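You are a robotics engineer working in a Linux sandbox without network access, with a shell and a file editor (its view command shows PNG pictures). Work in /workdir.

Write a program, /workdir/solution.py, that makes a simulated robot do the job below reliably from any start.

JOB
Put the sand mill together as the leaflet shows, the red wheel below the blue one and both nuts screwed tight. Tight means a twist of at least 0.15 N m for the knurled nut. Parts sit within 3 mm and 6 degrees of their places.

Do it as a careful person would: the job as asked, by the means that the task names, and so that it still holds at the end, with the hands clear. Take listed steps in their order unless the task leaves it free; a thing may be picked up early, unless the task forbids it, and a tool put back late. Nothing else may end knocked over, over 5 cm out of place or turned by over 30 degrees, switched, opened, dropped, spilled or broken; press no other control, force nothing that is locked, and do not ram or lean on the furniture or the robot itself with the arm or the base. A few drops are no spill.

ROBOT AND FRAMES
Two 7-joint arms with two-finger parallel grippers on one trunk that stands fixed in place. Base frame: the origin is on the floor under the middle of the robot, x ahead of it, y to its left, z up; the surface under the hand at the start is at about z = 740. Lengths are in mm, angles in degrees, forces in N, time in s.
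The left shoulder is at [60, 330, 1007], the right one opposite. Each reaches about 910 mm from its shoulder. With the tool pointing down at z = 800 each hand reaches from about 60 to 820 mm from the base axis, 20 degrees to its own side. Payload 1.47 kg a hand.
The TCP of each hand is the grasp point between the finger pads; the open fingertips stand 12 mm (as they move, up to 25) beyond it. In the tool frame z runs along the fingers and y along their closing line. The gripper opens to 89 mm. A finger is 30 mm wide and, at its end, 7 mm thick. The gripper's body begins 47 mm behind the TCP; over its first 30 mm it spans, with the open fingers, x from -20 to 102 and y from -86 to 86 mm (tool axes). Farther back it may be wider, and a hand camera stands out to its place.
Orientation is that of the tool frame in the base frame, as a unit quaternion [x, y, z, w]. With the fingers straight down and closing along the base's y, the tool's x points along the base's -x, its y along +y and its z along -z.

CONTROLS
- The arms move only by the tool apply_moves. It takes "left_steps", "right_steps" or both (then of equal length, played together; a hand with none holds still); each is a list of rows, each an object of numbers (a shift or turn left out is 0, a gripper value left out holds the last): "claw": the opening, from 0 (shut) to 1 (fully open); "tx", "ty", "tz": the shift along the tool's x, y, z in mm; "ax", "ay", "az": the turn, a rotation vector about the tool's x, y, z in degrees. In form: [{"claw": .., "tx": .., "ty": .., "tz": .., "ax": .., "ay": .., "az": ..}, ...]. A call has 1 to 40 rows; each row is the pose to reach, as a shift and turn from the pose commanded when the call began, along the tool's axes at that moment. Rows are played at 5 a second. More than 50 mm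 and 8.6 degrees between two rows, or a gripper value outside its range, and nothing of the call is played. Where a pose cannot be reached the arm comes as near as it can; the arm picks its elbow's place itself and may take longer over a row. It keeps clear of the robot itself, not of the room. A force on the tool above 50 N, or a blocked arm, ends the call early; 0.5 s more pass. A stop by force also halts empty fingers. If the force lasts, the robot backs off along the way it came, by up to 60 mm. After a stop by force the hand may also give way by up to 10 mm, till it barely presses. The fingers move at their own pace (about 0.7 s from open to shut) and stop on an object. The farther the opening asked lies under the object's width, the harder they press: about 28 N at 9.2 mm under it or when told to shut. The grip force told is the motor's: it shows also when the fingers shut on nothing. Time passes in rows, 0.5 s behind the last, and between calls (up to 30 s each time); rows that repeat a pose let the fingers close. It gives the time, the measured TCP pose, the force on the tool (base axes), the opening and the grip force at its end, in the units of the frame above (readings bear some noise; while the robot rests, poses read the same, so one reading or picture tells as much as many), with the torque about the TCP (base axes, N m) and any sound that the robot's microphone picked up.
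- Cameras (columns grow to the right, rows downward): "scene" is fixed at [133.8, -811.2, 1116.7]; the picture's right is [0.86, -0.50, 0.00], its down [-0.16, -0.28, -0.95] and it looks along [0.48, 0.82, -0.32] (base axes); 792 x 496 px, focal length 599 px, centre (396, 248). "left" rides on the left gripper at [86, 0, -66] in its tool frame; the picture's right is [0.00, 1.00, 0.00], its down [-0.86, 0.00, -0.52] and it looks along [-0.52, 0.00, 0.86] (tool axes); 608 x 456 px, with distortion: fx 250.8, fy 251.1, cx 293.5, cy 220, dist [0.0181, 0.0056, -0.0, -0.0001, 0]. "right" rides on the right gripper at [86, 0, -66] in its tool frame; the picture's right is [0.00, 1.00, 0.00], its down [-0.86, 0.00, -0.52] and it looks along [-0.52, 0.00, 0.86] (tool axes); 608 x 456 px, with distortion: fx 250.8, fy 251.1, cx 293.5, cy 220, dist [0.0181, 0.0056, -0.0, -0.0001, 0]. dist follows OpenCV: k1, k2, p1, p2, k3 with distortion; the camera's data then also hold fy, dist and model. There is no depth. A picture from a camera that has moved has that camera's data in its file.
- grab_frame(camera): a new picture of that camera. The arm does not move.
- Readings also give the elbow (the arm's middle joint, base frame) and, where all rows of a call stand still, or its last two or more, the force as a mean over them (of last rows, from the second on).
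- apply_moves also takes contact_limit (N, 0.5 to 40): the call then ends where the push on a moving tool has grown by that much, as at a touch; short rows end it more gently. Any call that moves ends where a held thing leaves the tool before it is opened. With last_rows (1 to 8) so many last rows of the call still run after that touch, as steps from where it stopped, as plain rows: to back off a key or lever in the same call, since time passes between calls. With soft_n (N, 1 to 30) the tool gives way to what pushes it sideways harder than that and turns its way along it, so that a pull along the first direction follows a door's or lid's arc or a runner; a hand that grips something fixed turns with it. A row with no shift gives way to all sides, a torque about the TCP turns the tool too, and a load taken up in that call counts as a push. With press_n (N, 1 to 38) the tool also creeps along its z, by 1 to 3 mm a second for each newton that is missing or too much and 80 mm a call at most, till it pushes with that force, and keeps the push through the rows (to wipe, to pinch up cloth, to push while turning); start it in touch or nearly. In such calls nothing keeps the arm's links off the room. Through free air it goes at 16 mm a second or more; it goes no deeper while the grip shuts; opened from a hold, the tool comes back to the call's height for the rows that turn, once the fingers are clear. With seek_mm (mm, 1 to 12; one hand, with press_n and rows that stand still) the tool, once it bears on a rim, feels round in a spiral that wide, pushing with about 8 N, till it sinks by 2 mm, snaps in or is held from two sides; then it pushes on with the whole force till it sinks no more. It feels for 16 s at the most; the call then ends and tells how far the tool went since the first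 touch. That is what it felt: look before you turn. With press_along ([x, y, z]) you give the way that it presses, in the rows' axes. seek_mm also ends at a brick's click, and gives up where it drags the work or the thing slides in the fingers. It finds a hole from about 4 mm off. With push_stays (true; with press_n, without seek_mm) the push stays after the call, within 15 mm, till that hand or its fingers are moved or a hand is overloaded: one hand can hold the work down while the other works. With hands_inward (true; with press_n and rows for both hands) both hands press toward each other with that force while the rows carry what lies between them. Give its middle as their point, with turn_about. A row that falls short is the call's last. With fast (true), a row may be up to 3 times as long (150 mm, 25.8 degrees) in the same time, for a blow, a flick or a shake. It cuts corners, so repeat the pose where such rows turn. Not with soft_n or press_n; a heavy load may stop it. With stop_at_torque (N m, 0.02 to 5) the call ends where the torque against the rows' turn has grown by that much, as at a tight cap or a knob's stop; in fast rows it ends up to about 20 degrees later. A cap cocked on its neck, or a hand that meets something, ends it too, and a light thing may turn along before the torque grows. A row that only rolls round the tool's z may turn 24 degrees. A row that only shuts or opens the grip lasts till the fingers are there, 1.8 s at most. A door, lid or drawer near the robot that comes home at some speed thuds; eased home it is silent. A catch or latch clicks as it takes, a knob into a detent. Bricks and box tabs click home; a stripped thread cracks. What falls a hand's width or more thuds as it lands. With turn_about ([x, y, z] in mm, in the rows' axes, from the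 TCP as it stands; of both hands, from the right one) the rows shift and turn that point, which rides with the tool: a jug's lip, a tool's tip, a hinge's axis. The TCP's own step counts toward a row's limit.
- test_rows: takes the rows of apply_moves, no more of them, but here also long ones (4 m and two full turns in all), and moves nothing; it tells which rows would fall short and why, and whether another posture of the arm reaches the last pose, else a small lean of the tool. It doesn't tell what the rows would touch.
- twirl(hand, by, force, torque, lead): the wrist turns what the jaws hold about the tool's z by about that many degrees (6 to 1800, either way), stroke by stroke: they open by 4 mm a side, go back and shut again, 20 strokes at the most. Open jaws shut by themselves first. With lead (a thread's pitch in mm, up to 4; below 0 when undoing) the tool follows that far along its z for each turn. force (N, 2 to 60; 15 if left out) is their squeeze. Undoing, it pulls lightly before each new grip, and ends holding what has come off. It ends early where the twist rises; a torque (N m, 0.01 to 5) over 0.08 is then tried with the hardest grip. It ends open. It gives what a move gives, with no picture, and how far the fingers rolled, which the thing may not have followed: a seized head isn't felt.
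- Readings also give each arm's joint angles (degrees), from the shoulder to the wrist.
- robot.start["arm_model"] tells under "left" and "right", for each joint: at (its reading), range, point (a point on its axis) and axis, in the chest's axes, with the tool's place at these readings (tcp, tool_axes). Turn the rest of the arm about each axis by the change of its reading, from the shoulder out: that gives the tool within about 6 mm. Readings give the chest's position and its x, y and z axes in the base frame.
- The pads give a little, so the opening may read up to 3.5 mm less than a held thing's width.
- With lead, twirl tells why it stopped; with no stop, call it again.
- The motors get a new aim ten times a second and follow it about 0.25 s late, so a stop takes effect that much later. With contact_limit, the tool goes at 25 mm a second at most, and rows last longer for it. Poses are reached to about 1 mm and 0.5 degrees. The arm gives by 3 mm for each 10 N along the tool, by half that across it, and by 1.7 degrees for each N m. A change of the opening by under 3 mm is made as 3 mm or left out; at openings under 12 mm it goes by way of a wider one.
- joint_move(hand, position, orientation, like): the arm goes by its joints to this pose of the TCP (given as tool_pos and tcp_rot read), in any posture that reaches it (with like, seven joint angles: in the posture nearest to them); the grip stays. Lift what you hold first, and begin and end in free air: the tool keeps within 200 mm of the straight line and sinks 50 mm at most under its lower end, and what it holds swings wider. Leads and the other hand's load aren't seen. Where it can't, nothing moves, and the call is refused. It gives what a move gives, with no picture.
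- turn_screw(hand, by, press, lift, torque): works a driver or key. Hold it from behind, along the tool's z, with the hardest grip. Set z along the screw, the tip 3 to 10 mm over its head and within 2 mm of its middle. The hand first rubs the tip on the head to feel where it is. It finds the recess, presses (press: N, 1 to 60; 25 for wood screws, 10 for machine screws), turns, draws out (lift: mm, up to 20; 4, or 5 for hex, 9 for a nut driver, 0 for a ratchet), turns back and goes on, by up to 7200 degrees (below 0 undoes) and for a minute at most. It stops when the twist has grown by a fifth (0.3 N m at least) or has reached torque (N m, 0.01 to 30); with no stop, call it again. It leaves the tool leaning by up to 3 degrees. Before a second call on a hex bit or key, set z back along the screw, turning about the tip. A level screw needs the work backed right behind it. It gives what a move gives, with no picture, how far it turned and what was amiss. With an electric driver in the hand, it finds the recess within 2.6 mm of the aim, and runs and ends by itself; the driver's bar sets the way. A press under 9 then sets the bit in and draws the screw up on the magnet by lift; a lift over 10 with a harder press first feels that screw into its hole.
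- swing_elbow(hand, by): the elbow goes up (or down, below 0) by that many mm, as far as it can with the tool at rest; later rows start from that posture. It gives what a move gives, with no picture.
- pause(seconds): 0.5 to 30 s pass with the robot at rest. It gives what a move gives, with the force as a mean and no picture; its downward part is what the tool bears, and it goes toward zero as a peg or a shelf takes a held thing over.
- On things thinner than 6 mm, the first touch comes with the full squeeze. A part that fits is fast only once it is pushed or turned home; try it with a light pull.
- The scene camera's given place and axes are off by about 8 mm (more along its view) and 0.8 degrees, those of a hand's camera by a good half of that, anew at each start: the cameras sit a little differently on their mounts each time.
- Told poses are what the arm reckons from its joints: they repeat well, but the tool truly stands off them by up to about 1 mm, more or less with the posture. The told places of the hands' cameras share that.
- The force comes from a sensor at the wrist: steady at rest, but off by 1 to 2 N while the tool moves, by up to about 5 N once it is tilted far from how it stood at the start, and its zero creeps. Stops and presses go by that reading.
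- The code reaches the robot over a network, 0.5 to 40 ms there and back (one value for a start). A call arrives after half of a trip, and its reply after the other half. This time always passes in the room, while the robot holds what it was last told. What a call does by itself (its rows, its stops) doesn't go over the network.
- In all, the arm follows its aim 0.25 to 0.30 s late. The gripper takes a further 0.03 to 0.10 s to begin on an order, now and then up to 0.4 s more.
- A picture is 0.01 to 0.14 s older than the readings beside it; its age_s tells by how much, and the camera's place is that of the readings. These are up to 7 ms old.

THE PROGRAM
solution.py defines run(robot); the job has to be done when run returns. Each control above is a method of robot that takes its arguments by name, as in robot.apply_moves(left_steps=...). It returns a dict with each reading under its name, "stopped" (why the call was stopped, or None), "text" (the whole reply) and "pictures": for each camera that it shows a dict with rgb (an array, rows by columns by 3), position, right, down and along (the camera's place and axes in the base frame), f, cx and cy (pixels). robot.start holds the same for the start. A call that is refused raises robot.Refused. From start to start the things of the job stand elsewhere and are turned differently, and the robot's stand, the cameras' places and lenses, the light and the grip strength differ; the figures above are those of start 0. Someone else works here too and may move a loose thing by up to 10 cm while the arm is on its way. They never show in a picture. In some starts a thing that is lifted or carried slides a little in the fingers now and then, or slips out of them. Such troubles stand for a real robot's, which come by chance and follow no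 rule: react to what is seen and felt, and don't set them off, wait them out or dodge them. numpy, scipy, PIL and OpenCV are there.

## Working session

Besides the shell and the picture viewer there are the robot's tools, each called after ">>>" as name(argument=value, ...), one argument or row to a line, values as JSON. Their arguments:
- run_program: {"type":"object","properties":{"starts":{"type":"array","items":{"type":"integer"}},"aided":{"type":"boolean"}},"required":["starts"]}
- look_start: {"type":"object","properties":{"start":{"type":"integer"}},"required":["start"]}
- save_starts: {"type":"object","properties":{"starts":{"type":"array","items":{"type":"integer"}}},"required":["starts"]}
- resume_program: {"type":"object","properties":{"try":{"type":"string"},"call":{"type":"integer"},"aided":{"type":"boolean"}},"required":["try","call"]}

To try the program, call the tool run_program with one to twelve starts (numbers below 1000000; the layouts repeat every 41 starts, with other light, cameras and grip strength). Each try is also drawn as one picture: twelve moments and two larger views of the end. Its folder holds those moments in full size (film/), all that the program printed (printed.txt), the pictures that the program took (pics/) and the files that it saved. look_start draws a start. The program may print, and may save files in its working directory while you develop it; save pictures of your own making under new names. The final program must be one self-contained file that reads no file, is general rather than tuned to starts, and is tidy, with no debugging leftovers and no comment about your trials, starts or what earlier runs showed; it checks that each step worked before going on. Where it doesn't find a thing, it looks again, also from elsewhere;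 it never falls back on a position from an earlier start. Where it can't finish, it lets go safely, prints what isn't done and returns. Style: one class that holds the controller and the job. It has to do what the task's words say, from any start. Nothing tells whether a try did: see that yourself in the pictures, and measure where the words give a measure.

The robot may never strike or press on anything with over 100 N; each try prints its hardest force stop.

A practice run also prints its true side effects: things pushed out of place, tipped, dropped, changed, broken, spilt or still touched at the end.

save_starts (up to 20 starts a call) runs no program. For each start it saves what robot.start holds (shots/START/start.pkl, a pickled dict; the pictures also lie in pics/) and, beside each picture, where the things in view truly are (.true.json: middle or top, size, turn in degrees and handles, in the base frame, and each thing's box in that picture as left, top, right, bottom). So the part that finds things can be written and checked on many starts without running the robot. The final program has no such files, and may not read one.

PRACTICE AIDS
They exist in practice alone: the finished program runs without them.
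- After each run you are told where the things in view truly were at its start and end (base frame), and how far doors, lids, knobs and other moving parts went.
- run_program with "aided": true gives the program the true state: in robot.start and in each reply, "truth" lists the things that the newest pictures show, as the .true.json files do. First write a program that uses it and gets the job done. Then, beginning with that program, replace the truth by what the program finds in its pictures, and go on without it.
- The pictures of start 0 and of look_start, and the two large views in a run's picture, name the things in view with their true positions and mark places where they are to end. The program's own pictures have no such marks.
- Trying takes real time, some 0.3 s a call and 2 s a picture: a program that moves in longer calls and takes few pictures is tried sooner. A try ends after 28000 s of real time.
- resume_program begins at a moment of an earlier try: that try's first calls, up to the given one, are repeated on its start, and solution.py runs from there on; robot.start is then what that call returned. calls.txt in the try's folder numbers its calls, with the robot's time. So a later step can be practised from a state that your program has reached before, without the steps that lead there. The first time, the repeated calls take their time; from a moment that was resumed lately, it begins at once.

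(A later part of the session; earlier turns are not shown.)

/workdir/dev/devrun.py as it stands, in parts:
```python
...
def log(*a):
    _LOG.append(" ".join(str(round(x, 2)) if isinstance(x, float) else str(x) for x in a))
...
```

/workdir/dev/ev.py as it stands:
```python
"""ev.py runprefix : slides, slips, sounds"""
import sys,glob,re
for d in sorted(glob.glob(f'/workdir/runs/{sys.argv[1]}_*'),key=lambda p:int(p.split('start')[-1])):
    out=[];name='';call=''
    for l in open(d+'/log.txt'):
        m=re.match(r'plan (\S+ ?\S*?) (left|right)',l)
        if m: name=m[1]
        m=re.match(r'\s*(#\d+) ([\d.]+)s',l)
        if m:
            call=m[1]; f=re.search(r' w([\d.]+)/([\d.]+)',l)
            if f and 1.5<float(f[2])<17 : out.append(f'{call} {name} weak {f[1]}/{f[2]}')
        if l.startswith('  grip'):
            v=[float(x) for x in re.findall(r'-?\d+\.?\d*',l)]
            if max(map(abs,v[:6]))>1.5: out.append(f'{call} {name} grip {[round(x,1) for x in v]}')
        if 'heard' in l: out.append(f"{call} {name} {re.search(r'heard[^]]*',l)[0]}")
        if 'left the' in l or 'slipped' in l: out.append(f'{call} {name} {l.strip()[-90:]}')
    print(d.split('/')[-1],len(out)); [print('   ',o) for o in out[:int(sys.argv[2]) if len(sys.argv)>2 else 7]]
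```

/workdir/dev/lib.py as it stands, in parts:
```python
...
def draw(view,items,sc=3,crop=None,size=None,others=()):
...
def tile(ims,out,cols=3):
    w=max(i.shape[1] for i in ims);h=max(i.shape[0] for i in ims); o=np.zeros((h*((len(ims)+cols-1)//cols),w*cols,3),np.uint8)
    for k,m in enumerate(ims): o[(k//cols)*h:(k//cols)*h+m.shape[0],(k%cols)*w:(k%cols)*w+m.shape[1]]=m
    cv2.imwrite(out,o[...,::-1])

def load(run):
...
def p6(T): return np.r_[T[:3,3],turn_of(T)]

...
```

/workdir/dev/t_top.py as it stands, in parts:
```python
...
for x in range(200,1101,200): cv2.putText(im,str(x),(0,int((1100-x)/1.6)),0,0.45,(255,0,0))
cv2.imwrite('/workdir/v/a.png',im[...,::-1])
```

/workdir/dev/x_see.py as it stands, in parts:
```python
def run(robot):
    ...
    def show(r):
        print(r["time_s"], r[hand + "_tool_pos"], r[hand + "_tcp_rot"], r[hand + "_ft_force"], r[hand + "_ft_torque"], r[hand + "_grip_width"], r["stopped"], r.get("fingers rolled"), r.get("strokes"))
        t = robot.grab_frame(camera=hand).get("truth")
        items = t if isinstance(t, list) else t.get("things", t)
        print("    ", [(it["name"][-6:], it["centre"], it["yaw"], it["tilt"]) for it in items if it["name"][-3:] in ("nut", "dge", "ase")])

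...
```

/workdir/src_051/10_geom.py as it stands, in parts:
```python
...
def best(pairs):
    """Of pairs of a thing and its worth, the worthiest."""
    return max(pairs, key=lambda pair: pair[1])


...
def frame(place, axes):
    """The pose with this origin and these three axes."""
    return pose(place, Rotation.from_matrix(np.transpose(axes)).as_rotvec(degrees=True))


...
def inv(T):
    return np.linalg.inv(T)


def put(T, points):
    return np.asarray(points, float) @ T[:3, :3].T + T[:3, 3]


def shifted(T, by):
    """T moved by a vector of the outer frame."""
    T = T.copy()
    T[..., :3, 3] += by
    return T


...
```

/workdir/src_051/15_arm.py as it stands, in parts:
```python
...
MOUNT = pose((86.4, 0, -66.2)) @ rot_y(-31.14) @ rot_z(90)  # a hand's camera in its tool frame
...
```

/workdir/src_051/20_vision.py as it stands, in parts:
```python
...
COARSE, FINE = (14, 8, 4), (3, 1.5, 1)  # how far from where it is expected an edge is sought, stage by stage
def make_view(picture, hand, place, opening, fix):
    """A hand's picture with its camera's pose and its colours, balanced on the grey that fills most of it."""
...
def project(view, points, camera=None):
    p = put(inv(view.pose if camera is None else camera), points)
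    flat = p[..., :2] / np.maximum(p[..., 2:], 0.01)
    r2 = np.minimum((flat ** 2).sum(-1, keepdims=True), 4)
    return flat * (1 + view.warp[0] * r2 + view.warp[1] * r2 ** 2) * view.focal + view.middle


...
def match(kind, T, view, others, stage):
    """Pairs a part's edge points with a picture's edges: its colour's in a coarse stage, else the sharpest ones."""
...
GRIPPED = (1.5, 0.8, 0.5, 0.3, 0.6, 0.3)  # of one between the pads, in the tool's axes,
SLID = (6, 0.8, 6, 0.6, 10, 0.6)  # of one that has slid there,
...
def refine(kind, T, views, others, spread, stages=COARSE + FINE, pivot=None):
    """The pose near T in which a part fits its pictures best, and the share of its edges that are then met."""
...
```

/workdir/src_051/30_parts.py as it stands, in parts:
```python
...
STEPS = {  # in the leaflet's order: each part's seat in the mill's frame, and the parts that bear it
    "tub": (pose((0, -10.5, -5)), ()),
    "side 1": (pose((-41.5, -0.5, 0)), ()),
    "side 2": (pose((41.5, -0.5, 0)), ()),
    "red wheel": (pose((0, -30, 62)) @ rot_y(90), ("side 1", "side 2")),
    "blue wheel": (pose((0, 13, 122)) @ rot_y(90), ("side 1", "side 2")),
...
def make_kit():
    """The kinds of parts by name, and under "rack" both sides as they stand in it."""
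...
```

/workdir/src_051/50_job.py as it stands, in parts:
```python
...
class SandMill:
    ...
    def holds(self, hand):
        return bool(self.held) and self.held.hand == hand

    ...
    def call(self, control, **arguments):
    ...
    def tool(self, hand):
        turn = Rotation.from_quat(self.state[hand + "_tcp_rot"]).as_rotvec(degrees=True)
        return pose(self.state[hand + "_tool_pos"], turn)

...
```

```bash
cd /workdir && sed -n 1,260p src/20_vision.py
```

```text
# ---------------------------------------------------------------- pictures

COLOURS = {  # hue from, hue to, least saturation
    "red": (338, 370, 0.35), "orange": (12, 30, 0.48), "yellow": (39, 62, 0.5), "green": (100, 156, 0.2),
    "teal": (158, 200, 0.2), "blue": (208, 241, 0.3), "purple": (243, 292, 0.2), "wood": (22, 44, 0.19)}
COARSE, FINE = (14, 8, 4), (3, 1.5, 1)  # how far from where it is expected an edge is sought, stage by stage


def make_view(picture, hand, place, opening, fix):
    """A hand's picture with its camera's pose and its colours, balanced on the grey that fills most of it."""
    rgb = picture["rgb"].astype(np.float32)
    smooth = cv2.GaussianBlur(rgb, (0, 0), 0.8)
    top, low = smooth.max(2), smooth.min(2)
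    plain = (top > 0.55 * np.percentile(top, 80)) & (top - low < 0.22 * top)
    grey = np.median(smooth[plain], axis=0) if plain.sum() > 2000 else np.full(3, 170.0)
    tool = frame(place, MOUNT[:3, :3] @ [picture["right"], picture["down"], picture["along"]])
    view = Record(hand=hand, opening=opening, rgb=rgb, tool=tool, told=tool @ MOUNT, masks={},
                  hsv=cv2.cvtColor((smooth / grey).astype(np.float32), cv2.COLOR_RGB2HSV),
                  focal=np.array([picture["f"], picture.get("fy", picture["f"])]),
                  middle=np.array([picture["cx"], picture["cy"]]), warp=np.array(picture.get("dist", (0, 0)))[:2])
    set_camera(view, fix)
    return view


def set_camera(view, fix):
    """Corrects the told pose of a view's camera, and marks the pixels that the gripper leaves free."""
    view.pose = view.told @ pose(fix[:3], fix[3:])
    view.free = np.ones(view.rgb.shape[:2], np.uint8)
    view.free[:4] = view.free[-4:] = view.free[:, :4] = view.free[:, -4:] = 0
    balls = gripper(view.opening)
    balls = balls[balls[:, 2] > -85]
    centres = put(view.tool, balls[:, :3])
    ahead = put(inv(view.pose), centres)[:, 2] > 2 * balls[:, 3]
    for centre, radius in zip(centres[ahead], balls[ahead, 3]):
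        across = np.linalg.svd([centre - view.pose[:3, 3]])[2][1:]
        rim = project(view, centre + circle(radius + 1.0, count=10) @ across)
        cv2.fillConvexPoly(view.free, np.round(rim).astype(np.int32), 0)


def project(view, points, camera=None):
    p = put(inv(view.pose if camera is None else camera), points)
    flat = p[..., :2] / np.maximum(p[..., 2:], 0.01)
    r2 = np.minimum((flat ** 2).sum(-1, keepdims=True), 4)
    return flat * (1 + view.warp[0] * r2 + view.warp[1] * r2 ** 2) * view.focal + view.middle


def rays(view, pixels):
    flat = seen = (np.asarray(pixels, float) - view.middle) / view.focal
    for _ in range(4):
        r2 = (flat ** 2).sum(-1, keepdims=True)
        flat = seen / (1 + view.warp[0] * r2 + view.warp[1] * r2 ** 2)
    return unit(np.concatenate([flat, np.ones_like(flat[..., :1])], -1) @ view.pose[:3, :3].T)


def pick(image, pixels):
    """The values of an image at pixels; those outside it get its rim's."""
    cells = np.clip(pixels + 0.5, 0, np.array(image.shape[1::-1]) - 1).astype(int)
    return image[cells[..., 1], cells[..., 0]]


def in_picture(view, pixels):
    return pick(view.free, pixels) > 0


def mask_of(view, colours):
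    if colours not in view.masks:
        hue, saturation, value = np.moveaxis(view.hsv, 2, 0)
        mask = (value < 0.58) & (saturation * value < 0.08) & ("black" in colours)
        for low, high, least in (COLOURS[name] for name in colours if name in COLOURS):
            mask |= ((hue - low) % 360 < high - low) & (saturation > least) & (saturation * value > 0.06)
        view.masks[colours] = cv2.medianBlur(mask.astype(np.uint8), 3)
    return view.masks[colours]


def sample(image, pixels):
    """Interpolated values of an image at a two-dimensional array of pixels."""
    pixels = pixels.astype(np.float32)
    return cv2.remap(image, pixels[..., 0], pixels[..., 1], cv2.INTER_LINEAR, borderMode=cv2.BORDER_REPLICATE)


def contour(form, T, view, others=(), creases=True, stride=1):
    """The edge points of a shape that show in a view: own place, pixel, outward direction, weight, on the outline."""
    eye = put(inv(T), view.pose[:3, 3])
    e = form.edges
    facing = np.c_[np.sum(e[:, 6:9] * (eye - e[:, :3]), 1), np.sum(e[:, 9:12] * (eye - e[:, :3]), 1)] > 0
    e = e[(facing[:, 0] != facing[:, 1]) | (facing.all(1) & (e[:, 13] > 0) & creases)][::stride]
    e = e[in_picture(view, project(view, put(T, e[:, :3])))]
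    points, sight = e[:, :3], unit(eye - e[:, :3])
    across = np.cross(e[:, 3:6], sight)
    weight = np.minimum(e[:, 12] * norm(across) / 2, 1)
    across = unit(across) * np.sign(np.sum(across * (e[:, 6:9] + e[:, 9:12]), 1))[:, None]
    own = [(form, EYE)]
    outline = ~blocked(eye, points + 0.9 * across, own, beyond=2 * form.radius)
    shown = outline.copy()
    inner = np.flatnonzero(~outline & (e[:, 13] > 0) & creases)
    shown[inner] = ~blocked(eye, points[inner] + 0.5 * unit(e[inner, 6:9] + e[inner, 9:12]), own, beyond=-1)
    for side in (-1.5, 1.5):
        live = np.flatnonzero(shown)
        shown[live] = ~blocked(view.pose[:3, 3], put(T, points[live] + side * across[live]), others, beyond=-2.5)
    points, along, across = points[shown], e[shown, 3:6], across[shown]
    pixels = project(view, put(T, points))
    normal = unit(project(view, put(T, points + 0.1 * along)) - pixels)[:, ::-1] * [1, -1]
    normal *= np.sign(np.sum(normal * (project(view, put(T, points + 0.1 * across)) - pixels), 1))[:, None]
    return Record(points=points, pixels=pixels, normal=normal, weight=weight[shown], outline=outline[shown])


def mask_edges(mask, edge, reach):
    """How far outward of each edge point the mask ends, and whether it does within reach."""
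    steps = np.arange(-reach - 2, reach + 2.5)
    line = sample(mask.astype(np.float32), edge.pixels[:, None] + steps[:, None] * edge.normal[:, None])
    fall = line[:, :-3] + line[:, 1:-2] - line[:, 2:-1] - line[:, 3:]
    middles = steps[1:-2] + 0.5
    at = np.argmax(np.where(fall > 1.1, fall - 1.5 * np.abs(middles) / reach, -9), 1)
    return middles[at], fall[np.arange(len(at)), at] > 1.1


def colour_edges(view, edge, reach):
    """How far outward of each edge point the colour changes most, and whether it does so clearly."""
    steps = np.arange(-reach - 3, reach + 3.1, 0.5)
    line = edge.pixels[:, None] + steps[:, None] * edge.normal[:, None]
    side = edge.normal[:, None, ::-1] * [1, -1]
    colours = sum(sample(view.rgb, line + k * side) for k in (-1, 0, 1)) / 3
    shade = 0.8 * edge.outline  # along an outline, hue tells more than brightness
    colours -= shade[:, None, None] * colours.mean(2, keepdims=True)
    change = norm(gaussian_filter1d(colours, 1.6, axis=1, order=1))[:, 5:-5]
    steps = steps[5:-5]
    peak = (change[:, 1:-1] >= change[:, :-2]) & (change[:, 1:-1] > change[:, 2:])
    at = 1 + np.argmax(change[:, 1:-1] * peak * np.exp(-0.5 * (steps[1:-1] / reach) ** 2), 1)
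    before, top, after = (change[np.arange(len(at)), at + k] for k in (-1, 0, 1))
    offset = steps[at] + 0.25 * (after - before) / np.maximum(2 * top - before - after, 1e-3)
    return offset, peak.any(1) & (top > 2 * (1 - shade))


def match(kind, T, view, others, stage):
    """Pairs a part's edge points with a picture's edges: its colour's in a coarse stage, else the sharpest ones."""
    coarse = stage > FINE[0]
    edge = contour(kind.form, T, view, others, creases=not coarse, stride=1 + coarse)
    reach = max(stage * view.focal[0] / norm(middle_of(kind, T) - view.pose[:3, 3]), 3 if coarse else 1.3 + stage / 3)
    offset, found = np.zeros(0), np.zeros(0, bool)
    if len(edge.points) and coarse:
        offset, found = mask_edges(mask_of(view, kind.colours), edge, reach)
    elif len(edge.points):
        offset, found = colour_edges(view, edge, reach)
    total = edge.weight.sum()
    worth = min(1, 40 / max(total, 1))  # the errors of one picture's many points go together
    return Record(points=edge.points[found], normal=edge.normal[found], outline=edge.outline[found, None],
                  goal=(edge.pixels + offset[:, None] * edge.normal)[found], total=total,
                  terms=np.c_[edge.weight[found], np.tile((reach / 4, worth), (found.sum(), 1))])


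def fit(sights, spread, stages, x=None):
    """Finds the numbers x, each expected within its spread of zero, that lay models onto their pictures.

    sights(x) lists, for each picture: kind of part, its pose, view, the camera's pose, the things that may hide it.
    Blur makes an outline seem a little wider or narrower, which is allowed for.
    Returns x and the share of the edge points that were met.
    """
    x = np.zeros(len(spread)) if x is None else x
    for stage in stages:
        matches = [match(kind, T, variant(view, pose=camera), others, stage)
                   for kind, T, view, camera, others in sights(x)]
        weight, scale, worth = np.vstack([m.terms for m in matches] + [np.zeros((0, 3))]).T
        if weight.sum() < 4:
            return x, 0.0

        def misses(x):
            return np.concatenate([np.sum((project(view, put(T, m.points), camera) - m.goal) * m.normal, 1)
                                   for (_, T, view, camera, _), m in zip(sights(x), matches)])

        miss = misses(x)
        slopes = np.column_stack([(misses(x + step) - miss) / 0.01 for step in 0.01 * np.eye(len(x))]
                                 + [block_diag(*(m.outline for m in matches))])
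        firmness = np.r_[spread, np.full(len(matches), 0.6)] ** -2.0
        change, pull = np.zeros(len(firmness)), firmness * np.r_[x, np.zeros(len(matches))]
        for _ in range(8):
            trust = worth * weight / (1 + ((miss + slopes @ change) / scale) ** 2) / (2 * scale) ** 2
            change = -np.linalg.solve(slopes.T * trust @ slopes + np.diag(firmness), slopes.T * trust @ miss + pull)
        x = x + change[:len(x)]
    met = np.abs(miss + slopes @ change) < np.maximum(1.0, 1.5 * scale)
    return x, weight[met].sum() / sum(m.total for m in matches)


FLAT = (30, 30, 1e-3, 1e-3, 1e-3, 20)  # the spreads of a thing that slides on the table,
NEAR = (30, 30, 0.4, 0.5, 0.5, 20)  # of one whose rest is known,
LOOSE = (15, 15, 8, 6, 6, 15)  # of one that may lie anyhow,
GRIPPED = (1.5, 0.8, 0.5, 0.3, 0.6, 0.3)  # of one between the pads, in the tool's axes,
SLID = (6, 0.8, 6, 0.6, 10, 0.6)  # of one that has slid there,
SEATED = (0.7, 0.7, 0.3, 0.6, 0.6, 0.6)  # of one that has some play in its seat,
COCKED = (0.7, 0.7, 0.3, 5, 5, 0.6)  # and of one that may have caught on its seat's rim
UNUSUAL = 0.85  # the credit of a pose that isn't the part's usual rest


def middle_of(kind, T):
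    return put(T, kind.form.centre)


def refine(kind, T, views, others, spread, stages=COARSE + FINE, pivot=None):
    """The pose near T in which a part fits its pictures best, and the share of its edges that are then met."""
    pivot = pose(middle_of(kind, T)) if pivot is None else pivot

    def sights(x):
        moved = nudged(T, x, pivot)
        return [(kind, moved, view, view.pose, others) for view in views]

    x, share = fit(sights, spread, stages)
    return nudged(T, x, pivot), share


def follow(kind, T, views, others, spread, wide, pivot=None, shifts=(0,)):
    """Like refine, for a part that is likely still at T, but may be within the spread `wide` of one of the shifts."""
    stayed = moved = refine(kind, T, views, others, spread, FINE, pivot)
    if stayed[1] < 0.85:
        moved = best(refine(kind, shifted(T, shift), views, others, wide, stages, pivot)
                     for shift in shifts for stages in (FINE, COARSE + FINE))
    log("   follow", stayed[1], moved[1], (moved[0] - T)[:3, 3])  # dev
    return moved if moved[1] > stayed[1] + 0.1 else stayed


def settle(kind, T, views, others):
    """Like refine, for a part that lies anyhow: it is taken to rest on the table unless the pictures tell otherwise."""
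    T, share = refine(kind, T, views, others, LOOSE)
    up = T[2, :3]
    for rest in kind.rests:
        own = np.r_[unit(up[:2]) * norm(rest[2, :2]), rest[2, 2]] if kind.round else rest[2, :3]
        tilt = angle_between(own, up)
        level = nudged(T, np.r_[0, 0, 0, unit(np.cross(T[:3, :3] @ own, UP)) * tilt], pose(middle_of(kind, T)))
        drop = level[2, 3] - TABLE - rest[2, 3]
        if tilt < 15 and abs(drop) < 4:
            level, met = refine(kind, shifted(level, -drop * UP), views, others, FLAT, FINE)
            if met > share - 0.07:
                return level, met
    return T, share


def right_way_up(T, view):
    """A nut's pose, turned over if a slanting view shows the other end on top: the wall of its collar is dark."""
    face = put(T, (0, 0, 13 if T[2, 2] > 0 else 3))
    sight = view.pose[:3, 3] - face
    if abs(T[2, 2]) < 0.95 or angle_between(sight, UP) < 25:
        return T
    ways = spun(range(-40, 41, 10))[:, :3, :3] @ unit(sight * LEVEL)
    wall, beside = sample(view.rgb, project(view, face + np.array([7.2 * ways + 1.5 * UP, 10 * ways]))).mean((1, 2))
    log("  collar", wall / beside, angle_between(sight, UP))  # dev
    return T if (wall < 0.9 * beside) == (T[2, 2] < 0) else T @ pose((0, 0, 13), (0, 180, 0))


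def footing(kind, T, others):
    """How well a pose rests on something, neither in the air nor sunk into the table or another thing: 1 at best."""
    if np.mean(clearance(put(T, kind.form.core), others) < -0.5) > 0.25:
        return 0.0
    points = put(T, kind.form.edges[::3, :3])
    gap = min(max(clearance(points, others).min(), 0), points[:, 2].min() - TABLE)
    return 1.0 if kind.level else np.clip(1.2 - abs(gap) / 8, 0.5, 1)


def showing(kind, T, views, others, count=4, least=0.15):
    """The views that show a part best, and at least that share of it."""
    points = put(T, kind.form.core)
    seen = np.array([np.mean(in_picture(view, project(view, points))
                             & ~blocked(view.pose[:3, 3], points, others, -3, 2.5)) for view in views])
```

```bash
cd /workdir/dev && cat lib.py | head -40; cat ../runs/053_start183/pics/253_right.json; echo; ls ../runs/053_start184/pics | grep png | sed -n 60,100p | tr '\n' ' '
```

```text
import sys,pickle,glob,time,json,os
sys.path.insert(0,'/workdir/dev'); sys.path.insert(0,'/workdir')
for _f in sorted(glob.glob('/workdir/src/*.py')): exec(compile(open(_f).read(),_f,'exec'))
np.set_printoptions(precision=2,suppress=True,linewidth=200)
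def draw(view,items,sc=3,crop=None,size=None,others=()):
    es=[contour(f,T,view,others) for f,T in items]
    if crop is None:
        P=np.vstack([e.pixels for e in es]+[project(view,put(items[0][1],items[0][0].centre))[None]]); c=(P.min(0)+P.max(0))/2; h=max(np.ptp(P,axis=0).max()/2+10,20)
        crop=(c[0]-h,c[1]-h,c[0]+h,c[1]+h)
    if size: sc=size/(crop[2]-crop[0])
    M=np.array([[sc,0,-crop[0]*sc],[0,sc,-crop[1]*sc]])
    im=cv2.warpAffine(np.clip(view.rgb,0,255).astype(np.uint8),M,(int(round((crop[2]-crop[0])*sc)),int(round((crop[3]-crop[1])*sc))),flags=cv2.INTER_CUBIC)
    for e in es:
        for p,o in zip(e.pixels,e.outline): cv2.circle(im,tuple(np.round((p-crop[:2])*sc*8).astype(int)),9,(255,0,255) if o else (0,255,255),-1,cv2.LINE_AA,3)
    return im
def tile(ims,out,cols=3):
    w=max(i.shape[1] for i in ims);h=max(i.shape[0] for i in ims); o=np.zeros((h*((len(ims)+cols-1)//cols),w*cols,3),np.uint8)
    for k,m in enumerate(ims): o[(k//cols)*h:(k//cols)*h+m.shape[0],(k%cols)*w:(k%cols)*w+m.shape[1]]=m
    cv2.imwrite(out,o[...,::-1])

def load(run):
    d=pickle.load(open(f'/workdir/runs/{run}/dev.pkl','rb')); V=[]
    files=sorted(f for f in glob.glob(f'/workdir/runs/{run}/pics/*.png') if not os.path.basename(f).startswith('000'))
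    bycall={int(os.path.basename(f).split('_')[0]):f for f in files}
    d['files']=[bycall.get(p['call']) for p in d['pics']] if all(p['call'] in bycall for p in d['pics']) else files[-len(d['pics']):]
    def view(i,fix=None):
        p=d['pics'][i]; v=make_view(dict(p['meta'],rgb=cv2.imread(d['files'][i])[...,::-1]),p['hand'],p['tool'][:3,3],p['opening'],p['fix'] if fix is None else fix); v.n=i; return v
    d['view']=view
    return d

VERB=os.environ.get('V')
def log(*a):
    if VERB: print(*a)
def p6(T): return np.r_[T[:3,3],turn_of(T)]

def at_height(view, pixels, z):
    way = rays(view, pixels)
    return view.pose[:3, 3] + way * (z - view.pose[2, 3]) / np.minimum(way[..., 2:], -1e-3)


{"position": [633.5, 35.2, 1071.2], "right": [0.3488, -0.9372, 0.0021], "down": [-0.8082, -0.2997, 0.507], "along": [-0.4745, -0.1786, -0.862], "f": 250.8, "cx": 293.5, "cy": 220.0, "fy": 251.1, "dist": [0.0181, 0.0056, -0.0, -0.0001, 0], "model": "radial", "age_s": 0.046}
279_left.png 282_left.png 284_left.png 292_left.png 295_left.png 297_left.png 305_left.png 307_left.png 309_left.png 317_left.png 320_left.png 322_left.png 324_left.png 328_left.png 330_left.png 332_left.png 334_left.png 342_left.png 349_left.png 351_left.png 353_left.png 355_left.png 357_left.png 360_right.png 362_right.png 364_right.png 367_right.png 369_right.png 371_right.png 373_right.png 376_right.png 379_left.png 381_left.png 383_left.png 385_left.png 387_left.png 390_right.png 392_right.png 394_right.png 396_right.png 398_right.png 
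```

```bash
cd /workdir/dev && cat > post.py <<'EOF'
"""post.py run devrun hand call... : nut pose in the tool, and the bridge, from a final run's pictures"""
from lib import *
kit=make_kit(); run,devrun,hand=sys.argv[1:4]
d=pickle.load(open(f'/workdir/runs/{devrun}/dev.pkl','rb'))
calls=[int(l.split()[0]) for l in open(f'/workdir/runs/{run}/calls.txt') if 'grab_frame' in l]
files=sorted(f for f in glob.glob(f'/workdir/runs/{run}/pics/*.png') if not os.path.basename(f).startswith('000'))
hold=kit['nut'].holds[0]; ims=[]
B=[s['poses']['base'] for s in d['snap'].values() if 'nut 1' in s['seated']][0]
for c in map(int,sys.argv[4:]):
    f=files[calls.index(c)]; m=json.load(open(f[:-3]+'json')); m['rgb']=cv2.imread(f)[...,::-1]
    R=MOUNT[:3,:3]@[m['right'],m['down'],m['along']]; T0=frame((0,0,0),R); place=np.array(m['position'])-(T0@MOUNT)[:3,3]
    v=make_view(m,hand,place,25.5,d['fix'][hand])
    N0=v.tool@inv(hold.tool)
    sags=np.outer(range(0,41,2),v.tool[:3,:3]@(v.tool[2,:3]*(-1,0,-1)))
    s0=refine(kit['nut'],N0,[v],[],GRIPPED,FINE,v.tool)
    N,sh=best(refine(kit['nut'],shifted(N0,s),[v],[],SLID,st,v.tool) for s in sags for st in (FINE,COARSE+FINE))
    Br,sb=refine(kit['bridge'],B@STEPS['bridge'][0],[v],[(kit['nut'].form,N)],(15,15,1,.5,.5,10))
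    stud=put(Br,(41.5,19,10))
    print(c,os.path.basename(f),'tcp',place,'stay',round(s0[1],2),p6(inv(v.tool)@s0[0]@hold.tool),'slid',round(sh,2),p6(inv(v.tool)@N@hold.tool),'nut',N[:3,3],N[:3,2],'stud',stud,round(sb,2))
    cpx=project(v,put(N0,(0,0,3))); ims.append(draw(v,[(kit['nut'].form,N)] if not os.environ.get('RAW') else [(kit['nut'].form,shifted(N,(0,0,-900)))],crop=np.r_[cpx-60,cpx+60],size=400))
tile(ims,'/workdir/v/a.png',min(4,len(ims)))
EOF
python post.py 053_start183 056_start183 right 243 246 248 251 253; cp ../v/a.png ../v/b.png; python post.py 053_start184 056_start184 left 242 245 247 255 257 259 267 269 271 279 281 283 285 289 291 293 295 303
```

```text
243 281_right.png tcp [ 352.28 -211.51  802.5 ] stay 0.98 [-0.51 -0.02 -0.05 -0.   -0.06  0.  ] slid 0.98 [-0.9  -0.03  0.92  0.   -1.66  0.  ] nut [ 351.98 -213.17  774.73] [0.01 0.03 1.  ] stud [523.01  84.87 937.  ] 0.0
246 285_right.png tcp [524.79  83.28 999.23] stay 0.87 [-2.56 -0.06 -0.39 -0.   -0.24 -0.  ] slid 1.0 [-0.93 -0.1  -1.2   0.01 -2.63  0.  ] nut [524.27  85.37 973.59] [ 0.01 -0.04  1.  ] stud [524.07  82.75 936.81] 0.86
248 287_right.png tcp [524.98  80.58 981.36] stay 0.84 [-2.63 -0.06 -0.38  0.   -0.24  0.  ] slid 0.97 [-1.37 -0.09 -0.9   0.02 -2.43  0.  ] nut [524.4   82.77 955.4 ] [ 0.01 -0.03  1.  ] stud [524.29  82.89 936.88] 0.84
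251 290_right.png tcp [525.09  81.25 971.83] stay 0.81 [-2.47 -0.03 -0.4   0.   -0.27 -0.  ] slid 0.97 [-0.2  -0.06 -1.02  0.02 -4.83  0.  ] nut [524.5   83.38 946.05] [ 0.02 -0.07  1.  ] stud [523.84  83.12 936.9 ] 0.85
253 292_right.png tcp [526.52  81.4  971.79] stay 0.89 [-2.55  0.02 -0.4   0.   -0.24 -0.  ] slid 0.97 [-0.45  0.03 -1.    0.01 -4.25  0.  ] nut [525.9   83.6  945.98] [ 0.02 -0.07  1.  ] stud [523.96  83.22 936.99] 0.85
242 279_left.png tcp [441.75 -41.97 803.84] stay 1.0 [ 0.01  0.01  0.02 -0.    0.01  0.  ] slid 1.0 [-0.44  0.01  0.61 -0.   -0.33  0.  ] nut [441.25 -41.63 776.37] [ 0.   -0.01  1.  ] stud [554.89 128.03 937.  ] 0.0
245 282_left.png tcp [ 553.8   129.21 1001.13] stay 1.0 [-1.6   0.03 -0.2  -0.   -0.14 -0.  ] slid 0.98 [-1.01 -0.    0.13 -0.   -2.59 -0.  ] nut [553.24 126.98 974.18] [0.01 0.05 1.  ] stud [554.88 128.09 937.33] 0.82
247 284_left.png tcp [555.21 130.38 982.2 ] stay 0.95 [-1.47  0.09 -0.18 -0.01 -0.14 -0.  ] slid 0.93 [-1.49  0.03  1.02 -0.02 -3.32 -0.  ] nut [554.48 127.36 954.36] [0.01 0.06 1.  ] stud [554.87 128.   937.46] 0.82
255 292_left.png tcp [555.48 130.37 974.  ] stay 0.98 [-1.28  0.02 -0.19 -0.   -0.17 -0.  ] slid 0.98 [-0.16  0.01  0.36 -0.01 -4.76 -0.  ] nut [554.99 128.19 946.85] [0.02 0.08 1.  ] stud [554.9  128.31 937.47] 0.84
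257 295_left.png tcp [556.78 129.7  973.89] stay 0.9 [-1.43 -0.08 -0.21  0.01 -0.15  0.  ] slid 0.88 [-0.44 -0.04  0.15  0.01 -3.8   0.  ] nut [556.42 127.63 946.93] [0.01 0.06 1.  ] stud [555.13 128.29 937.43] 0.84
259 297_left.png tcp [555.43 130.37 982.09] stay 0.97 [-1.46  0.06 -0.19 -0.   -0.14 -0.  ] slid 0.97 [-1.14  0.    0.55 -0.01 -3.14 -0.  ] nut [554.91 127.98 954.7 ] [0.01 0.05 1.  ] stud [555.07 128.62 937.3 ] 0.83
267 305_left.png tcp [556.82 129.79 973.87] stay 0.92 [-1.45 -0.1  -0.21  0.01 -0.15  0.  ] slid 0.92 [-0.44 -0.13 -0.02  0.03 -3.44  0.  ] nut [556.24 127.99 947.06] [0.01 0.05 1.  ] stud [554.97 128.63 937.39] 0.84
269 307_left.png tcp [558.34 129.56 973.89] stay 0.92 [-1.42 -0.12 -0.21  0.   -0.15  0.  ] slid 0.92 [-0.28 -0.16 -0.45  0.02 -2.69  0.  ] nut [558.04 128.17 947.49] [0.   0.04 1.  ] stud [555.18 128.32 937.47] 0.83
271 309_left.png tcp [556.91 130.33 982.3 ] stay 1.0 [-1.49 -0.04 -0.2   0.   -0.15  0.  ] slid 1.0 [-0.81 -0.04  0.03  0.01 -2.79  0.  ] nut [556.44 128.43 955.42] [0.01 0.04 1.  ] stud [555.06 128.65 937.36] 0.82
279 317_left.png tcp [556.31 131.7  973.95] stay 0.98 [-1.49  0.03 -0.2  -0.   -0.15 -0.  ] slid 0.98 [-0.68  0.01 -0.01 -0.   -2.96 -0.  ] nut [555.9  129.85 947.12] [0.01 0.04 1.  ] stud [555.42 128.75 937.45] 0.84
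281 320_left.png tcp [557.14 131.34 973.99] stay 0.95 [-1.53 -0.08 -0.22  0.01 -0.14  0.  ] slid 0.95 [-0.61 -0.05 -0.29  0.02 -2.53  0.  ] nut [556.82 129.7  947.43] [0.   0.04 1.  ] stud [554.94 128.32 937.49] 0.85
283 322_left.png tcp [555.79 131.65 981.86] stay 0.95 [-1.56  0.11 -0.19 -0.01 -0.14 -0.  ] slid 0.95 [-1.42  0.02  1.06 -0.02 -3.8  -0.  ] nut [555.06 128.71 953.97] [0.02 0.06 1.  ] stud [555.31 128.03 937.52] 0.84
285 324_left.png tcp [555.36 129.49 982.75] stay 0.95 [-1.56  0.07 -0.19 -0.   -0.14 -0.  ] slid 0.95 [-0.96  0.02  0.09 -0.01 -2.58 -0.  ] nut [554.86 127.56 955.8 ] [0.01 0.04 1.  ] stud [555.2  128.35 937.35] 0.82
289 328_left.png tcp [554.   130.69 973.97] stay 0.93 [-1.37  0.08 -0.2  -0.01 -0.17 -0.  ] slid 0.93 [-0.39  0.03  0.37 -0.01 -4.43 -0.  ] nut [553.59 128.38 946.81] [0.01 0.07 1.  ] stud [555.03 128.44 937.58] 0.85
291 330_left.png tcp [554.41 130.88 973.88] stay 0.91 [-1.41  0.13 -0.2  -0.01 -0.17 -0.  ] slid 0.91 [-0.49  0.01  0.34 -0.01 -4.26 -0.  ] nut [553.95 128.61 946.73] [0.01 0.07 1.  ] stud [555.07 128.44 937.47] 0.82
293 332_left.png tcp [553.64 131.31 981.81] stay 0.97 [-1.52  0.03 -0.19 -0.01 -0.14 -0.  ] slid 0.97 [-0.99 -0.04  0.49 -0.01 -3.51 -0.  ] nut [552.94 129.   954.48] [0.02 0.05 1.  ] stud [555.09 128.39 937.45] 0.84
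295 334_left.png tcp [555.36 129.07 982.74] stay 0.95 [-1.54  0.1  -0.19 -0.01 -0.15 -0.  ] slid 0.95 [-1.14  0.03  0.59 -0.02 -3.34 -0.  ] nut [554.85 126.86 955.29] [0.01 0.04 1.  ] stud [555.41 127.89 937.52] 0.82
303 342_left.png tcp [554.86 128.14 973.45] stay 0.91 [-1.44  0.05 -0.24 -0.   -0.2  -0.  ] slid 0.95 [ 0.13  0.04 -0.16 -0.01 -4.79 -0.  ] nut [554.53 126.47 946.81] [0.01 0.07 1.  ] stud [555.94 126.69 937.76] 0.73
```

View /workdir/v/b.png

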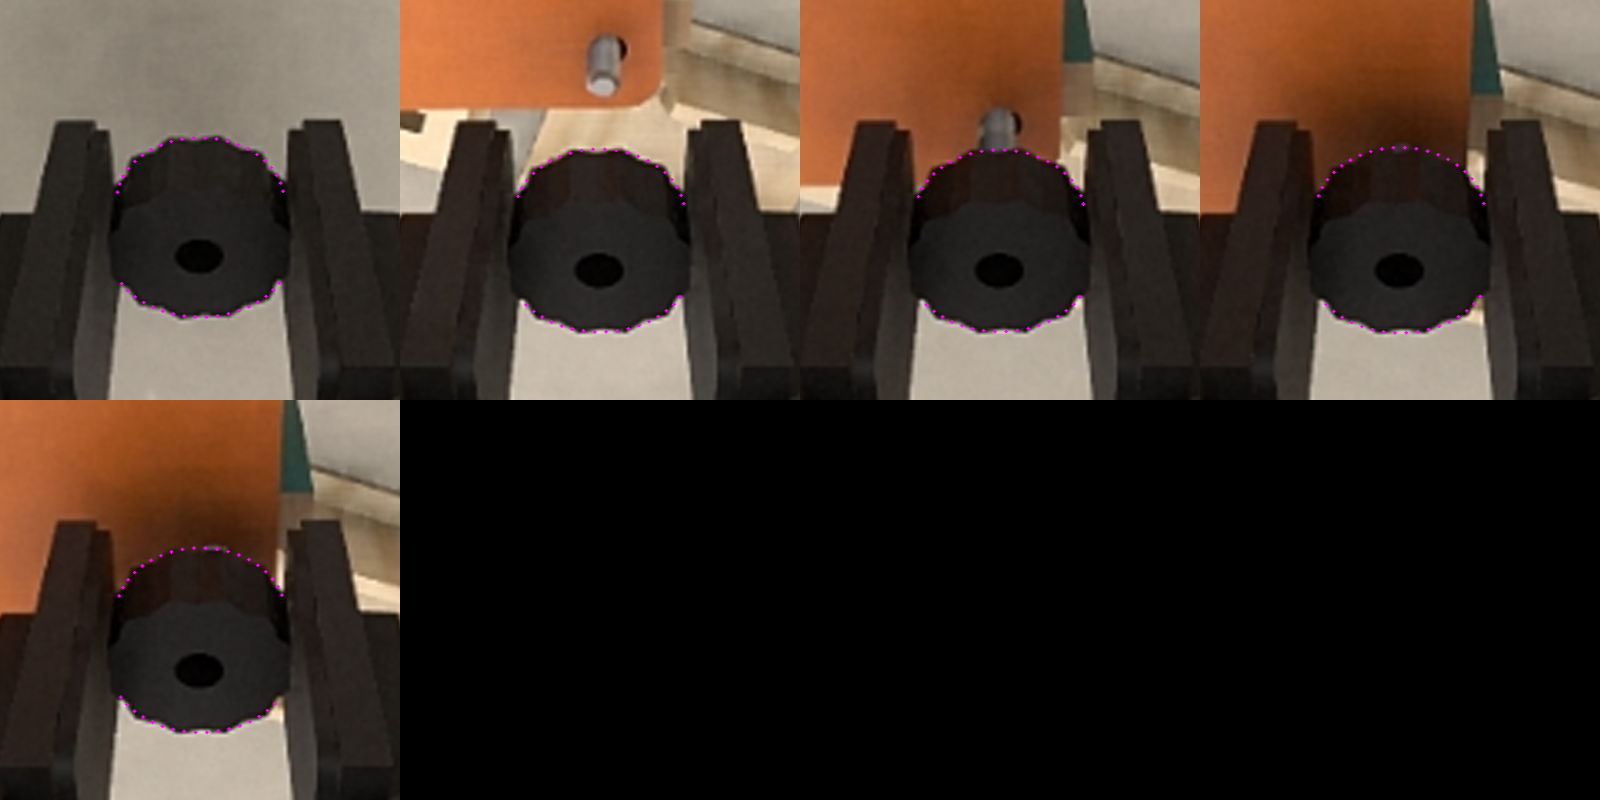

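```bash
cd /workdir && awk '/plan nut 1/{c++} c>=2' runs/056_start184/log.txt | grep -E "grip|short|contact_limit.*row|twirl" | cut -c1-200 | head -12; for r in 051 044 035 034; do python dev/ev.py $r 12 | grep grip; done | cut -c1-100 | head -70
```

```text
  grip [-0.02 -0.02  0.01  0.    0.    0.  ]
  grip [ 0.02  0.02  0.01  0.   -0.   -0.  ]
  #194 327.5s cpu51 apply_moves l n4 {'contact_limit': 6} pos[535.4, 47.5, 969.4] q[28, 16, 3, 96, -1, 68, 108] F[0.2, -0.1, 0.5] M[0.01, 0.03, 0.01] w25.5/27.4 stopped in row 4 (left hand): the force
  short [-0.43  0.17 -0.49]
  #195 391.2s cpu51 twirl l n0 {'by': 1800, 'lead': 1.0, 'force': 15, 'torque': 0.08} pos[534.8, 47.2, 966.9] q[2, 20, 34, 95, -12, 70, -155] F[0.2, -0.1, -0.1] M[0.02, 0.02, 0.01] w38.9/0.0 
  #196 452.2s cpu51 twirl l n0 {'by': 1800, 'lead': 1.0, 'force': 15, 'torque': 0.08} pos[533.6, 46.5, 965.3] q[2, 19, 34, 97, -11, 68, -156] F[0.2, -0.1, -0.3] M[0.02, 0.02, 0.01] w39.1/0.0 
  #197 474.6s cpu51 twirl l n0 {'by': 1800, 'lead': 1.0, 'force': 15, 'torque': 0.08} pos[533.6, 46.7, 965.4] q[11, 17, 23, 97, -7, 68, -75] F[0.2, -0.1, 0.1] M[0.03, 0.02, 0.01] w38.4/0.1 the twist a
  #198 486.8s cpu51 twirl l n0 {'by': 1800, 'lead': 1.0, 'force': 15, 'torque': 0.24} pos[533.6, 46.3, 965.5] q[9, 17, 25, 97, -8, 68, -88] F[0.1, 0.0, -0.1] M[0.0, 0.0, 0.01] w38.4/0.0 the twist at t
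  grip [ 0.44 -0.06  0.11  0.    0.04  0.  ]
    #153 bridge grip [0.9, 0.0, -1.9, -0.0, 0.3, 0.0]
    #222 nut 2 grip [0.5, 0.2, -2.0, -0.1, 1.3, -0.0]
    #58 tub grip [0.5, -0.1, -0.8, -0.1, -1.8, 0.1]
    #62 tub grip [1.3, 0.1, 2.6, 0.0, -3.2, -0.1]
    #131 red wheel grip [0.9, -0.0, 8.2, 0.1, -0.9, -0.2]
    #181 bridge grip [-0.7, 0.1, 2.6, 0.2, 1.1, -0.0]
    #259 funnel grip [-1.9, -0.1, 1.1, -0.0, 4.5, -0.0]
    #47 tub grip [-5.6, -0.1, 16.5, 0.4, 3.5, -0.2]
    #65 tub grip [-1.0, 0.1, 6.0, -0.1, -1.2, 0.0]
    #243 nut 2 grip [-1.7, -0.1, -0.2, 0.0, -0.1, 0.0]
    #311 funnel grip [0.9, 0.0, 2.0, 0.0, -6.5, -0.0]
    #261 funnel grip [-0.6, -0.0, 3.5, -0.1, 1.3, 0.1]
    #258 sieve grip [-1.3, -0.1, 2.5, -0.0, -2.3, -0.0]
    #91 side 2 grip [-0.3, 0.0, 3.0, 0.1, -0.0, -0.1]
    #167 bridge grip [-0.9, 0.0, 5.0, -0.1, 0.9, -0.0]
    #83 side 1 grip [-0.1, 0.1, 2.5, 0.3, 0.0, -0.1]
    #51 tub grip [-2.2, -0.0, 7.0, -0.0, 4.4, 0.0]
    #131 side 2 grip [0.1, 0.0, 19.0, -0.0, 0.0, -0.1]
    #85 tub grip [1.3, 0.1, 4.8, -0.1, -3.1, 0.0]
    #294 sieve grip [-1.6, 0.0, -0.4, 0.2, 5.0, 0.0]
    #114 red wheel grip [1.7, -0.1, 6.1, 0.0, -0.6, -0.1]
    #134 blue wheel grip [-0.2, 0.1, 6.8, -0.1, -0.1, 0.0]
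    #48 tub grip [-0.9, -0.2, 2.8, -0.3, -0.4, 0.1]
    #113 red wheel grip [-0.6, 0.0, 4.8, -0.3, -4.6, 0.2]
    #164 bridge grip [1.7, -0.1, -2.2, -0.6, -0.2, 0.2]
    #344 sieve grip [-2.0, -0.1, -0.0, -0.0, 0.0, 0.0]
    #52 tub grip [-1.9, 0.1, 3.7, 0.0, 2.2, -0.1]
    #161 bridge grip [0.1, -0.1, 4.0, -0.0, 0.1, -0.0]
    #165 bridge grip [0.3, -0.1, -1.9, -0.5, 0.3, 0.2]
    #218 bridge grip [0.5, -0.0, 5.5, 0.1, -0.3, 0.1]
    #47 tub grip [-1.5, 0.0, 2.4, 0.2, -1.5, -0.1]
    #96 side 2 grip [0.8, -0.1, 2.2, -0.0, -0.1, 0.0]
    #208 nut 1 grip [-1.7, 0.1, -0.2, -0.0, -0.2, -0.0]
```

```bash
cd /workdir && cat > dev/x_see2.py <<'EOF'
def run(robot):
    s = robot.pause(seconds=0.5)
    hand = min(("left", "right"), key=lambda h: s[h + "_tool_pos"][2])
    print(s[hand + "_tool_pos"], s[hand + "_tcp_rot"], s[hand + "_grip_width"])
    t = robot.grab_frame(camera=hand).get("truth")
    items = t if isinstance(t, list) else t.get("things", t)
    for it in items:
        if it["name"][-3:] in ("nut", "dge"): print(it)
EOF
cp dev/x_see2.py solution.py
```

```text
(no output)
```

>>> resume_program(
  try="053_start184",
  call=247,
  aided=true,
)

```text
start 184: the program ran to its end; ended at 581 s after 2 calls; force stops 0; side effects: mill nut1 is still touched; picture: runs/057_start184/film.png
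truly, at the start (base frame, mm): mill base middle [583.0, 82.0, 751.0], turned 77.0 degrees; catch tub middle [698.0, -243.0, 755.0], turned 23.0 degrees; mill side middle [642.0, 365.0, 847.0], turned -90.0 degrees; mill side middle [642.0, 295.0, 847.0], turned -90.0 degrees; paddle wheel middle [387.0, 427.0, 768.0], turned 61.0 degrees; paddle wheel middle [569.0, 459.0, 768.0], turned 99.0 degrees; mill bridge middle [569.0, -100.0, 763.0], turned -92.0 degrees; mill funnel middle [421.0, 71.0, 771.0], turned 151.0 degrees; mill sieve middle [654.0, -114.0, 750.0], turned -88.0 degrees; knurled nut middle [563.0, 211.0, 746.0], turned 81.0 degrees; knurled nut middle [732.0, -24.0, 746.0], turned -89.0 degrees
truly, at the end (base frame, mm): mill base middle [579.0, 80.0, 751.0], turned 76.0 degrees; catch tub middle [589.0, 77.0, 772.0], turned -104.0 degrees; mill side middle [590.0, 120.0, 847.0], turned 77.0 degrees; mill side middle [570.0, 39.0, 847.0], turned 77.0 degrees; paddle wheel middle [609.0, 73.0, 824.0], turned 76.0 degrees; paddle wheel middle [568.0, 84.0, 884.0], turned 76.0 degrees; mill bridge middle [563.0, 84.0, 932.0], turned 76.0 degrees; mill funnel middle [421.0, 71.0, 771.0], turned 151.0 degrees; mill sieve middle [654.0, -114.0, 750.0], turned -88.0 degrees; knurled nut middle [535.0, 48.0, 943.0], turned 98.0 degrees; knurled nut middle [556.0, 131.0, 963.0], turned 152.0 degrees; leaflet middle [917.0, 162.0, 873.0], turned -76.0 degrees
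[556.3, 130.7, 981.6] [0.786, 0.618, -0.001, 0.0] 25.3
{'name': 'mill bridge', 'centre': [563.0, 84.0, 932.0], 'size': [110.0, 58.0, 10.0], 'yaw': 76.0, 'tilt': 0, 'foot_top_z': [927.0, 937.0]}
{'name': 'knurled nut', 'centre': [535.0, 48.0, 943.0], 'size': [26.0, 26.0, 13.0], 'yaw': 98.0, 'tilt': 0, 'foot_top_z': [937.0, 950.0]}
{'name': 'knurled nut', 'centre': [556.0, 131.0, 963.0], 'size': [26.0, 26.0, 13.0], 'yaw': 152.0, 'tilt': 0, 'foot_top_z': [956.0, 970.0]}
```

>>> resume_program(
  try="053_start183",
  call=248,
  aided=true,
)

```text
start 183: the program ran to its end; ended at 593 s after 2 calls; force stops 0; side effects: mill nut0 is still touched; picture: runs/058_start183/film.png
truly, at the start (base frame, mm): mill base middle [566.0, 60.0, 751.0], turned 111.0 degrees; catch tub middle [649.0, -183.0, 755.0], turned 149.0 degrees; mill side middle [592.0, 265.0, 847.0], turned -90.0 degrees; mill side middle [592.0, 195.0, 847.0], turned -90.0 degrees; paddle wheel middle [571.0, 364.0, 768.0], turned -56.0 degrees; paddle wheel middle [358.0, 73.0, 768.0], turned -15.0 degrees; mill bridge middle [517.0, -217.0, 763.0], turned -92.0 degrees; mill funnel middle [376.0, -125.0, 771.0], turned 13.0 degrees; mill sieve middle [624.0, -280.0, 750.0], turned 118.0 degrees; knurled nut middle [353.0, -211.0, 746.0], turned -111.0 degrees; knurled nut middle [481.0, -127.0, 746.0], turned -109.0 degrees
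truly, at the end (base frame, mm): mill base middle [572.0, 58.0, 751.0], turned 110.0 degrees; catch tub middle [582.0, 61.0, 772.0], turned 110.0 degrees; mill side middle [559.0, 97.0, 847.0], turned 110.0 degrees; mill side middle [587.0, 20.0, 847.0], turned 111.0 degrees; paddle wheel middle [601.0, 68.0, 824.0], turned -70.0 degrees; paddle wheel middle [560.0, 53.0, 884.0], turned -70.0 degrees; mill bridge middle [556.0, 52.0, 932.0], turned 111.0 degrees; mill funnel middle [376.0, -125.0, 771.0], turned 13.0 degrees; mill sieve middle [624.0, -280.0, 750.0], turned 118.0 degrees; knurled nut middle [525.0, 81.0, 964.0], turned 97.0 degrees; knurled nut middle [553.0, 7.0, 943.0], turned 166.0 degrees; leaflet middle [871.0, -83.0, 873.0], turned -89.0 degrees
[525.0, 81.1, 981.9] [0.821, -0.571, 0.004, 0.0] 25.2
{'name': 'mill bridge', 'centre': [556.0, 52.0, 932.0], 'size': [110.0, 58.0, 10.0], 'yaw': 111.0, 'tilt': 0, 'foot_top_z': [927.0, 937.0]}
{'name': 'knurled nut', 'centre': [525.0, 81.0, 964.0], 'size': [26.0, 26.0, 13.0], 'yaw': 97.0, 'tilt': 0, 'foot_top_z': [957.0, 971.0]}
{'name': 'knurled nut', 'centre': [553.0, 7.0, 943.0], 'size': [26.0, 26.0, 13.0], 'yaw': 166.0, 'tilt': 0, 'foot_top_z': [937.0, 950.0]}
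```

```bash
cd /workdir && cat > dev/nutstat.py <<'EOF'
import sys,glob,re
import numpy as np
ok=[];odd=[]
for r in sys.argv[1:]:
  for d in sorted(glob.glob(f'/workdir/runs/{r}_*')):
    try: L=open(d+'/log.txt').read().split('\n')
    except: continue
    name='';seq=[];grips=[]
    for l in L:
        m=re.match(r'plan (\S+ ?\S*?) (left|right)',l)
        if m: name=m[1]; seq=[]; grips=[]
        if not name.startswith('nut'): continue
        v=[float(x) for x in re.findall(r'-?\d+\.?\d*(?:e-?\d+)?',l)]
        if l.startswith('  short'): seq.append(round(v[2],1))
        if l.startswith('  grip'): grips.append((round(v[0],1),round(v[2],1)))
        if 'press_n' in l: seq.append('spiral')
        if l.startswith('  turns'):
            if len(seq)==1: ok.append(seq[0])
            if len(seq)>1 or max(abs(g[0])+abs(g[1]) for g in grips)>0.7: print(d.split('/')[-1],name,seq,grips[:6],round(v[0],1))
print(len(ok),np.percentile(ok,[0,2,10,50,90,98,100]))
EOF
python dev/nutstat.py 033 034 035 044 051 056 | cut -c1-220; grep -n "def apart" -A6 src/*.py; grep -n "def spiral" -A8 src/*.py; grep -n "def nudged" -A8 src/*.py
```

```text
033_start11 nut 2 [4.5, 'spiral', -0.2] [(-0.1, 0.0), (0.1, 0.1), (0.0, 0.0)] 6.0
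033_start13 nut 1 [2.8, 'spiral', -0.3] [(-0.1, 0.0), (0.0, 0.0), (-0.2, -0.0)] 6.0
033_start13 nut 2 [2.6, 'spiral', 2.6] [(-2.9, -0.4), (0.1, -0.0), (-0.1, -0.0), (0.2, -0.0)] 6.1
033_start2 nut 2 [3.6, 'spiral', -0.8] [(-0.1, 0.1), (0.0, 0.1), (0.1, 0.0)] 5.9
033_start39 nut 2 [4.8, 'spiral', 0.1] [(-0.1, 0.1), (0.1, 0.1), (0.0, 0.0)] 6.0
033_start5 nut 2 [2.3, 'spiral', -0.3] [(-0.2, 0.0), (0.1, 0.1), (-0.1, 0.0)] 5.9
033_start7 nut 2 [3.4, 'spiral', -0.6] [(-0.5, -0.1), (0.1, 0.0), (0.1, 0.0)] 6.0
034_start124 nut 2 [5.0, 'spiral', -0.4] [(-0.1, 0.0), (-0.0, 0.0), (-0.5, -0.0)] 6.0
034_start139 nut 1 [3.7, 'spiral', 3.7, 3.8, 'spiral', 3.8, 4.0, 'spiral', 4.0, 3.8, 'spiral', 4.0, -1.5] [(-1.7, -0.2), (0.0, -0.0), (0.2, -0.0), (0.0, -0.0), (-0.0, -0.0), (0.2, -0.0)] 6.0
035_start131 nut 1 [2.5, 'spiral', -0.5] [(-0.1, 0.1), (-0.0, 0.1), (0.1, 0.0)] 5.9
035_start136 nut 1 [4.4, 'spiral', -0.1] [(-0.1, 0.1), (0.0, 0.0), (0.0, 0.0)] 6.1
035_start136 nut 2 [5.9, 'spiral', -0.4] [(-0.1, 0.0), (0.0, 0.0), (-0.1, 0.0)] 6.0
035_start140 nut 2 [5.0, 'spiral', 0.2] [(-0.1, 0.1), (-0.1, 0.1), (-0.1, 0.0), (0.1, 0.0)] 6.0
035_start141 nut 2 [5.7, 'spiral', 0.7] [(-0.1, 0.1), (-0.0, 0.1), (-0.1, 0.0), (-0.2, 0.0)] 6.0
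035_start143 nut 1 [2.9, 'spiral', -0.1] [(-0.1, 0.1), (-0.1, 0.1), (0.0, 0.1)] 6.0
051_start171 nut 1 [5.2, 'spiral', -0.2] [(-0.1, 0.1), (-0.1, 0.1), (0.0, 0.1)] 5.9
051_start177 nut 2 [5.2, 'spiral', 0.0] [(-0.0, 0.0), (0.0, 0.0), (0.0, 0.0)] 6.0
82 [-0.9   -0.7   -0.4   -0.1    0.39   0.914  1.5  ]
src/10_geom.py:103:def apart(A, B):
src/10_geom.py-104-    """The distance or the angle between two poses, whichever is the greater number."""
src/10_geom.py-105-    return max(norm((A - B)[:3, 3]), norm(turn_of(inv(A) @ B)))
src/10_geom.py-106-
src/10_geom.py-107-
src/10_geom.py-108-def nudged(T, x, pivot):
src/10_geom.py-109-    """T shifted by x[:3] along the axes of the frame `pivot` and turned by x[3:] about them."""
src/40_plans.py:11:def spiral(radius):
src/40_plans.py-12-    """Level shifts that wind outward to this radius and come back to the middle."""
src/40_plans.py-13-    shares = np.linspace(0, 1, 36) ** 0.7
src/40_plans.py-14-    ways = np.c_[np.cos(19 * shares), np.sin(19 * shares), 0 * shares]
src/40_plans.py-15-    return np.r_[radius * shares[:, None] * ways, np.zeros((3, 3))]
src/40_plans.py-16-
src/40_plans.py-17-
src/40_plans.py-18-def tipped(seat, shift, tilt):
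src/40_plans.py-19-    """The tub's pose over its seat, shifted toward one corner along both sides, and with that corner lowest."""
src/10_geom.py:108:def nudged(T, x, pivot):
src/10_geom.py-109-    """T shifted by x[:3] along the axes of the frame `pivot` and turned by x[3:] about them."""
src/10_geom.py-110-    return pivot @ pose(x[:3], x[3:]) @ inv(pivot) @ T
src/10_geom.py-111-
src/10_geom.py-112-
src/10_geom.py-113-def backed(T, by):
src/10_geom.py-114-    """A tool's pose drawn back along its fingers."""
src/10_geom.py-115-    return T @ pose((0, 0, -by))
src/10_geom.py-116-
```

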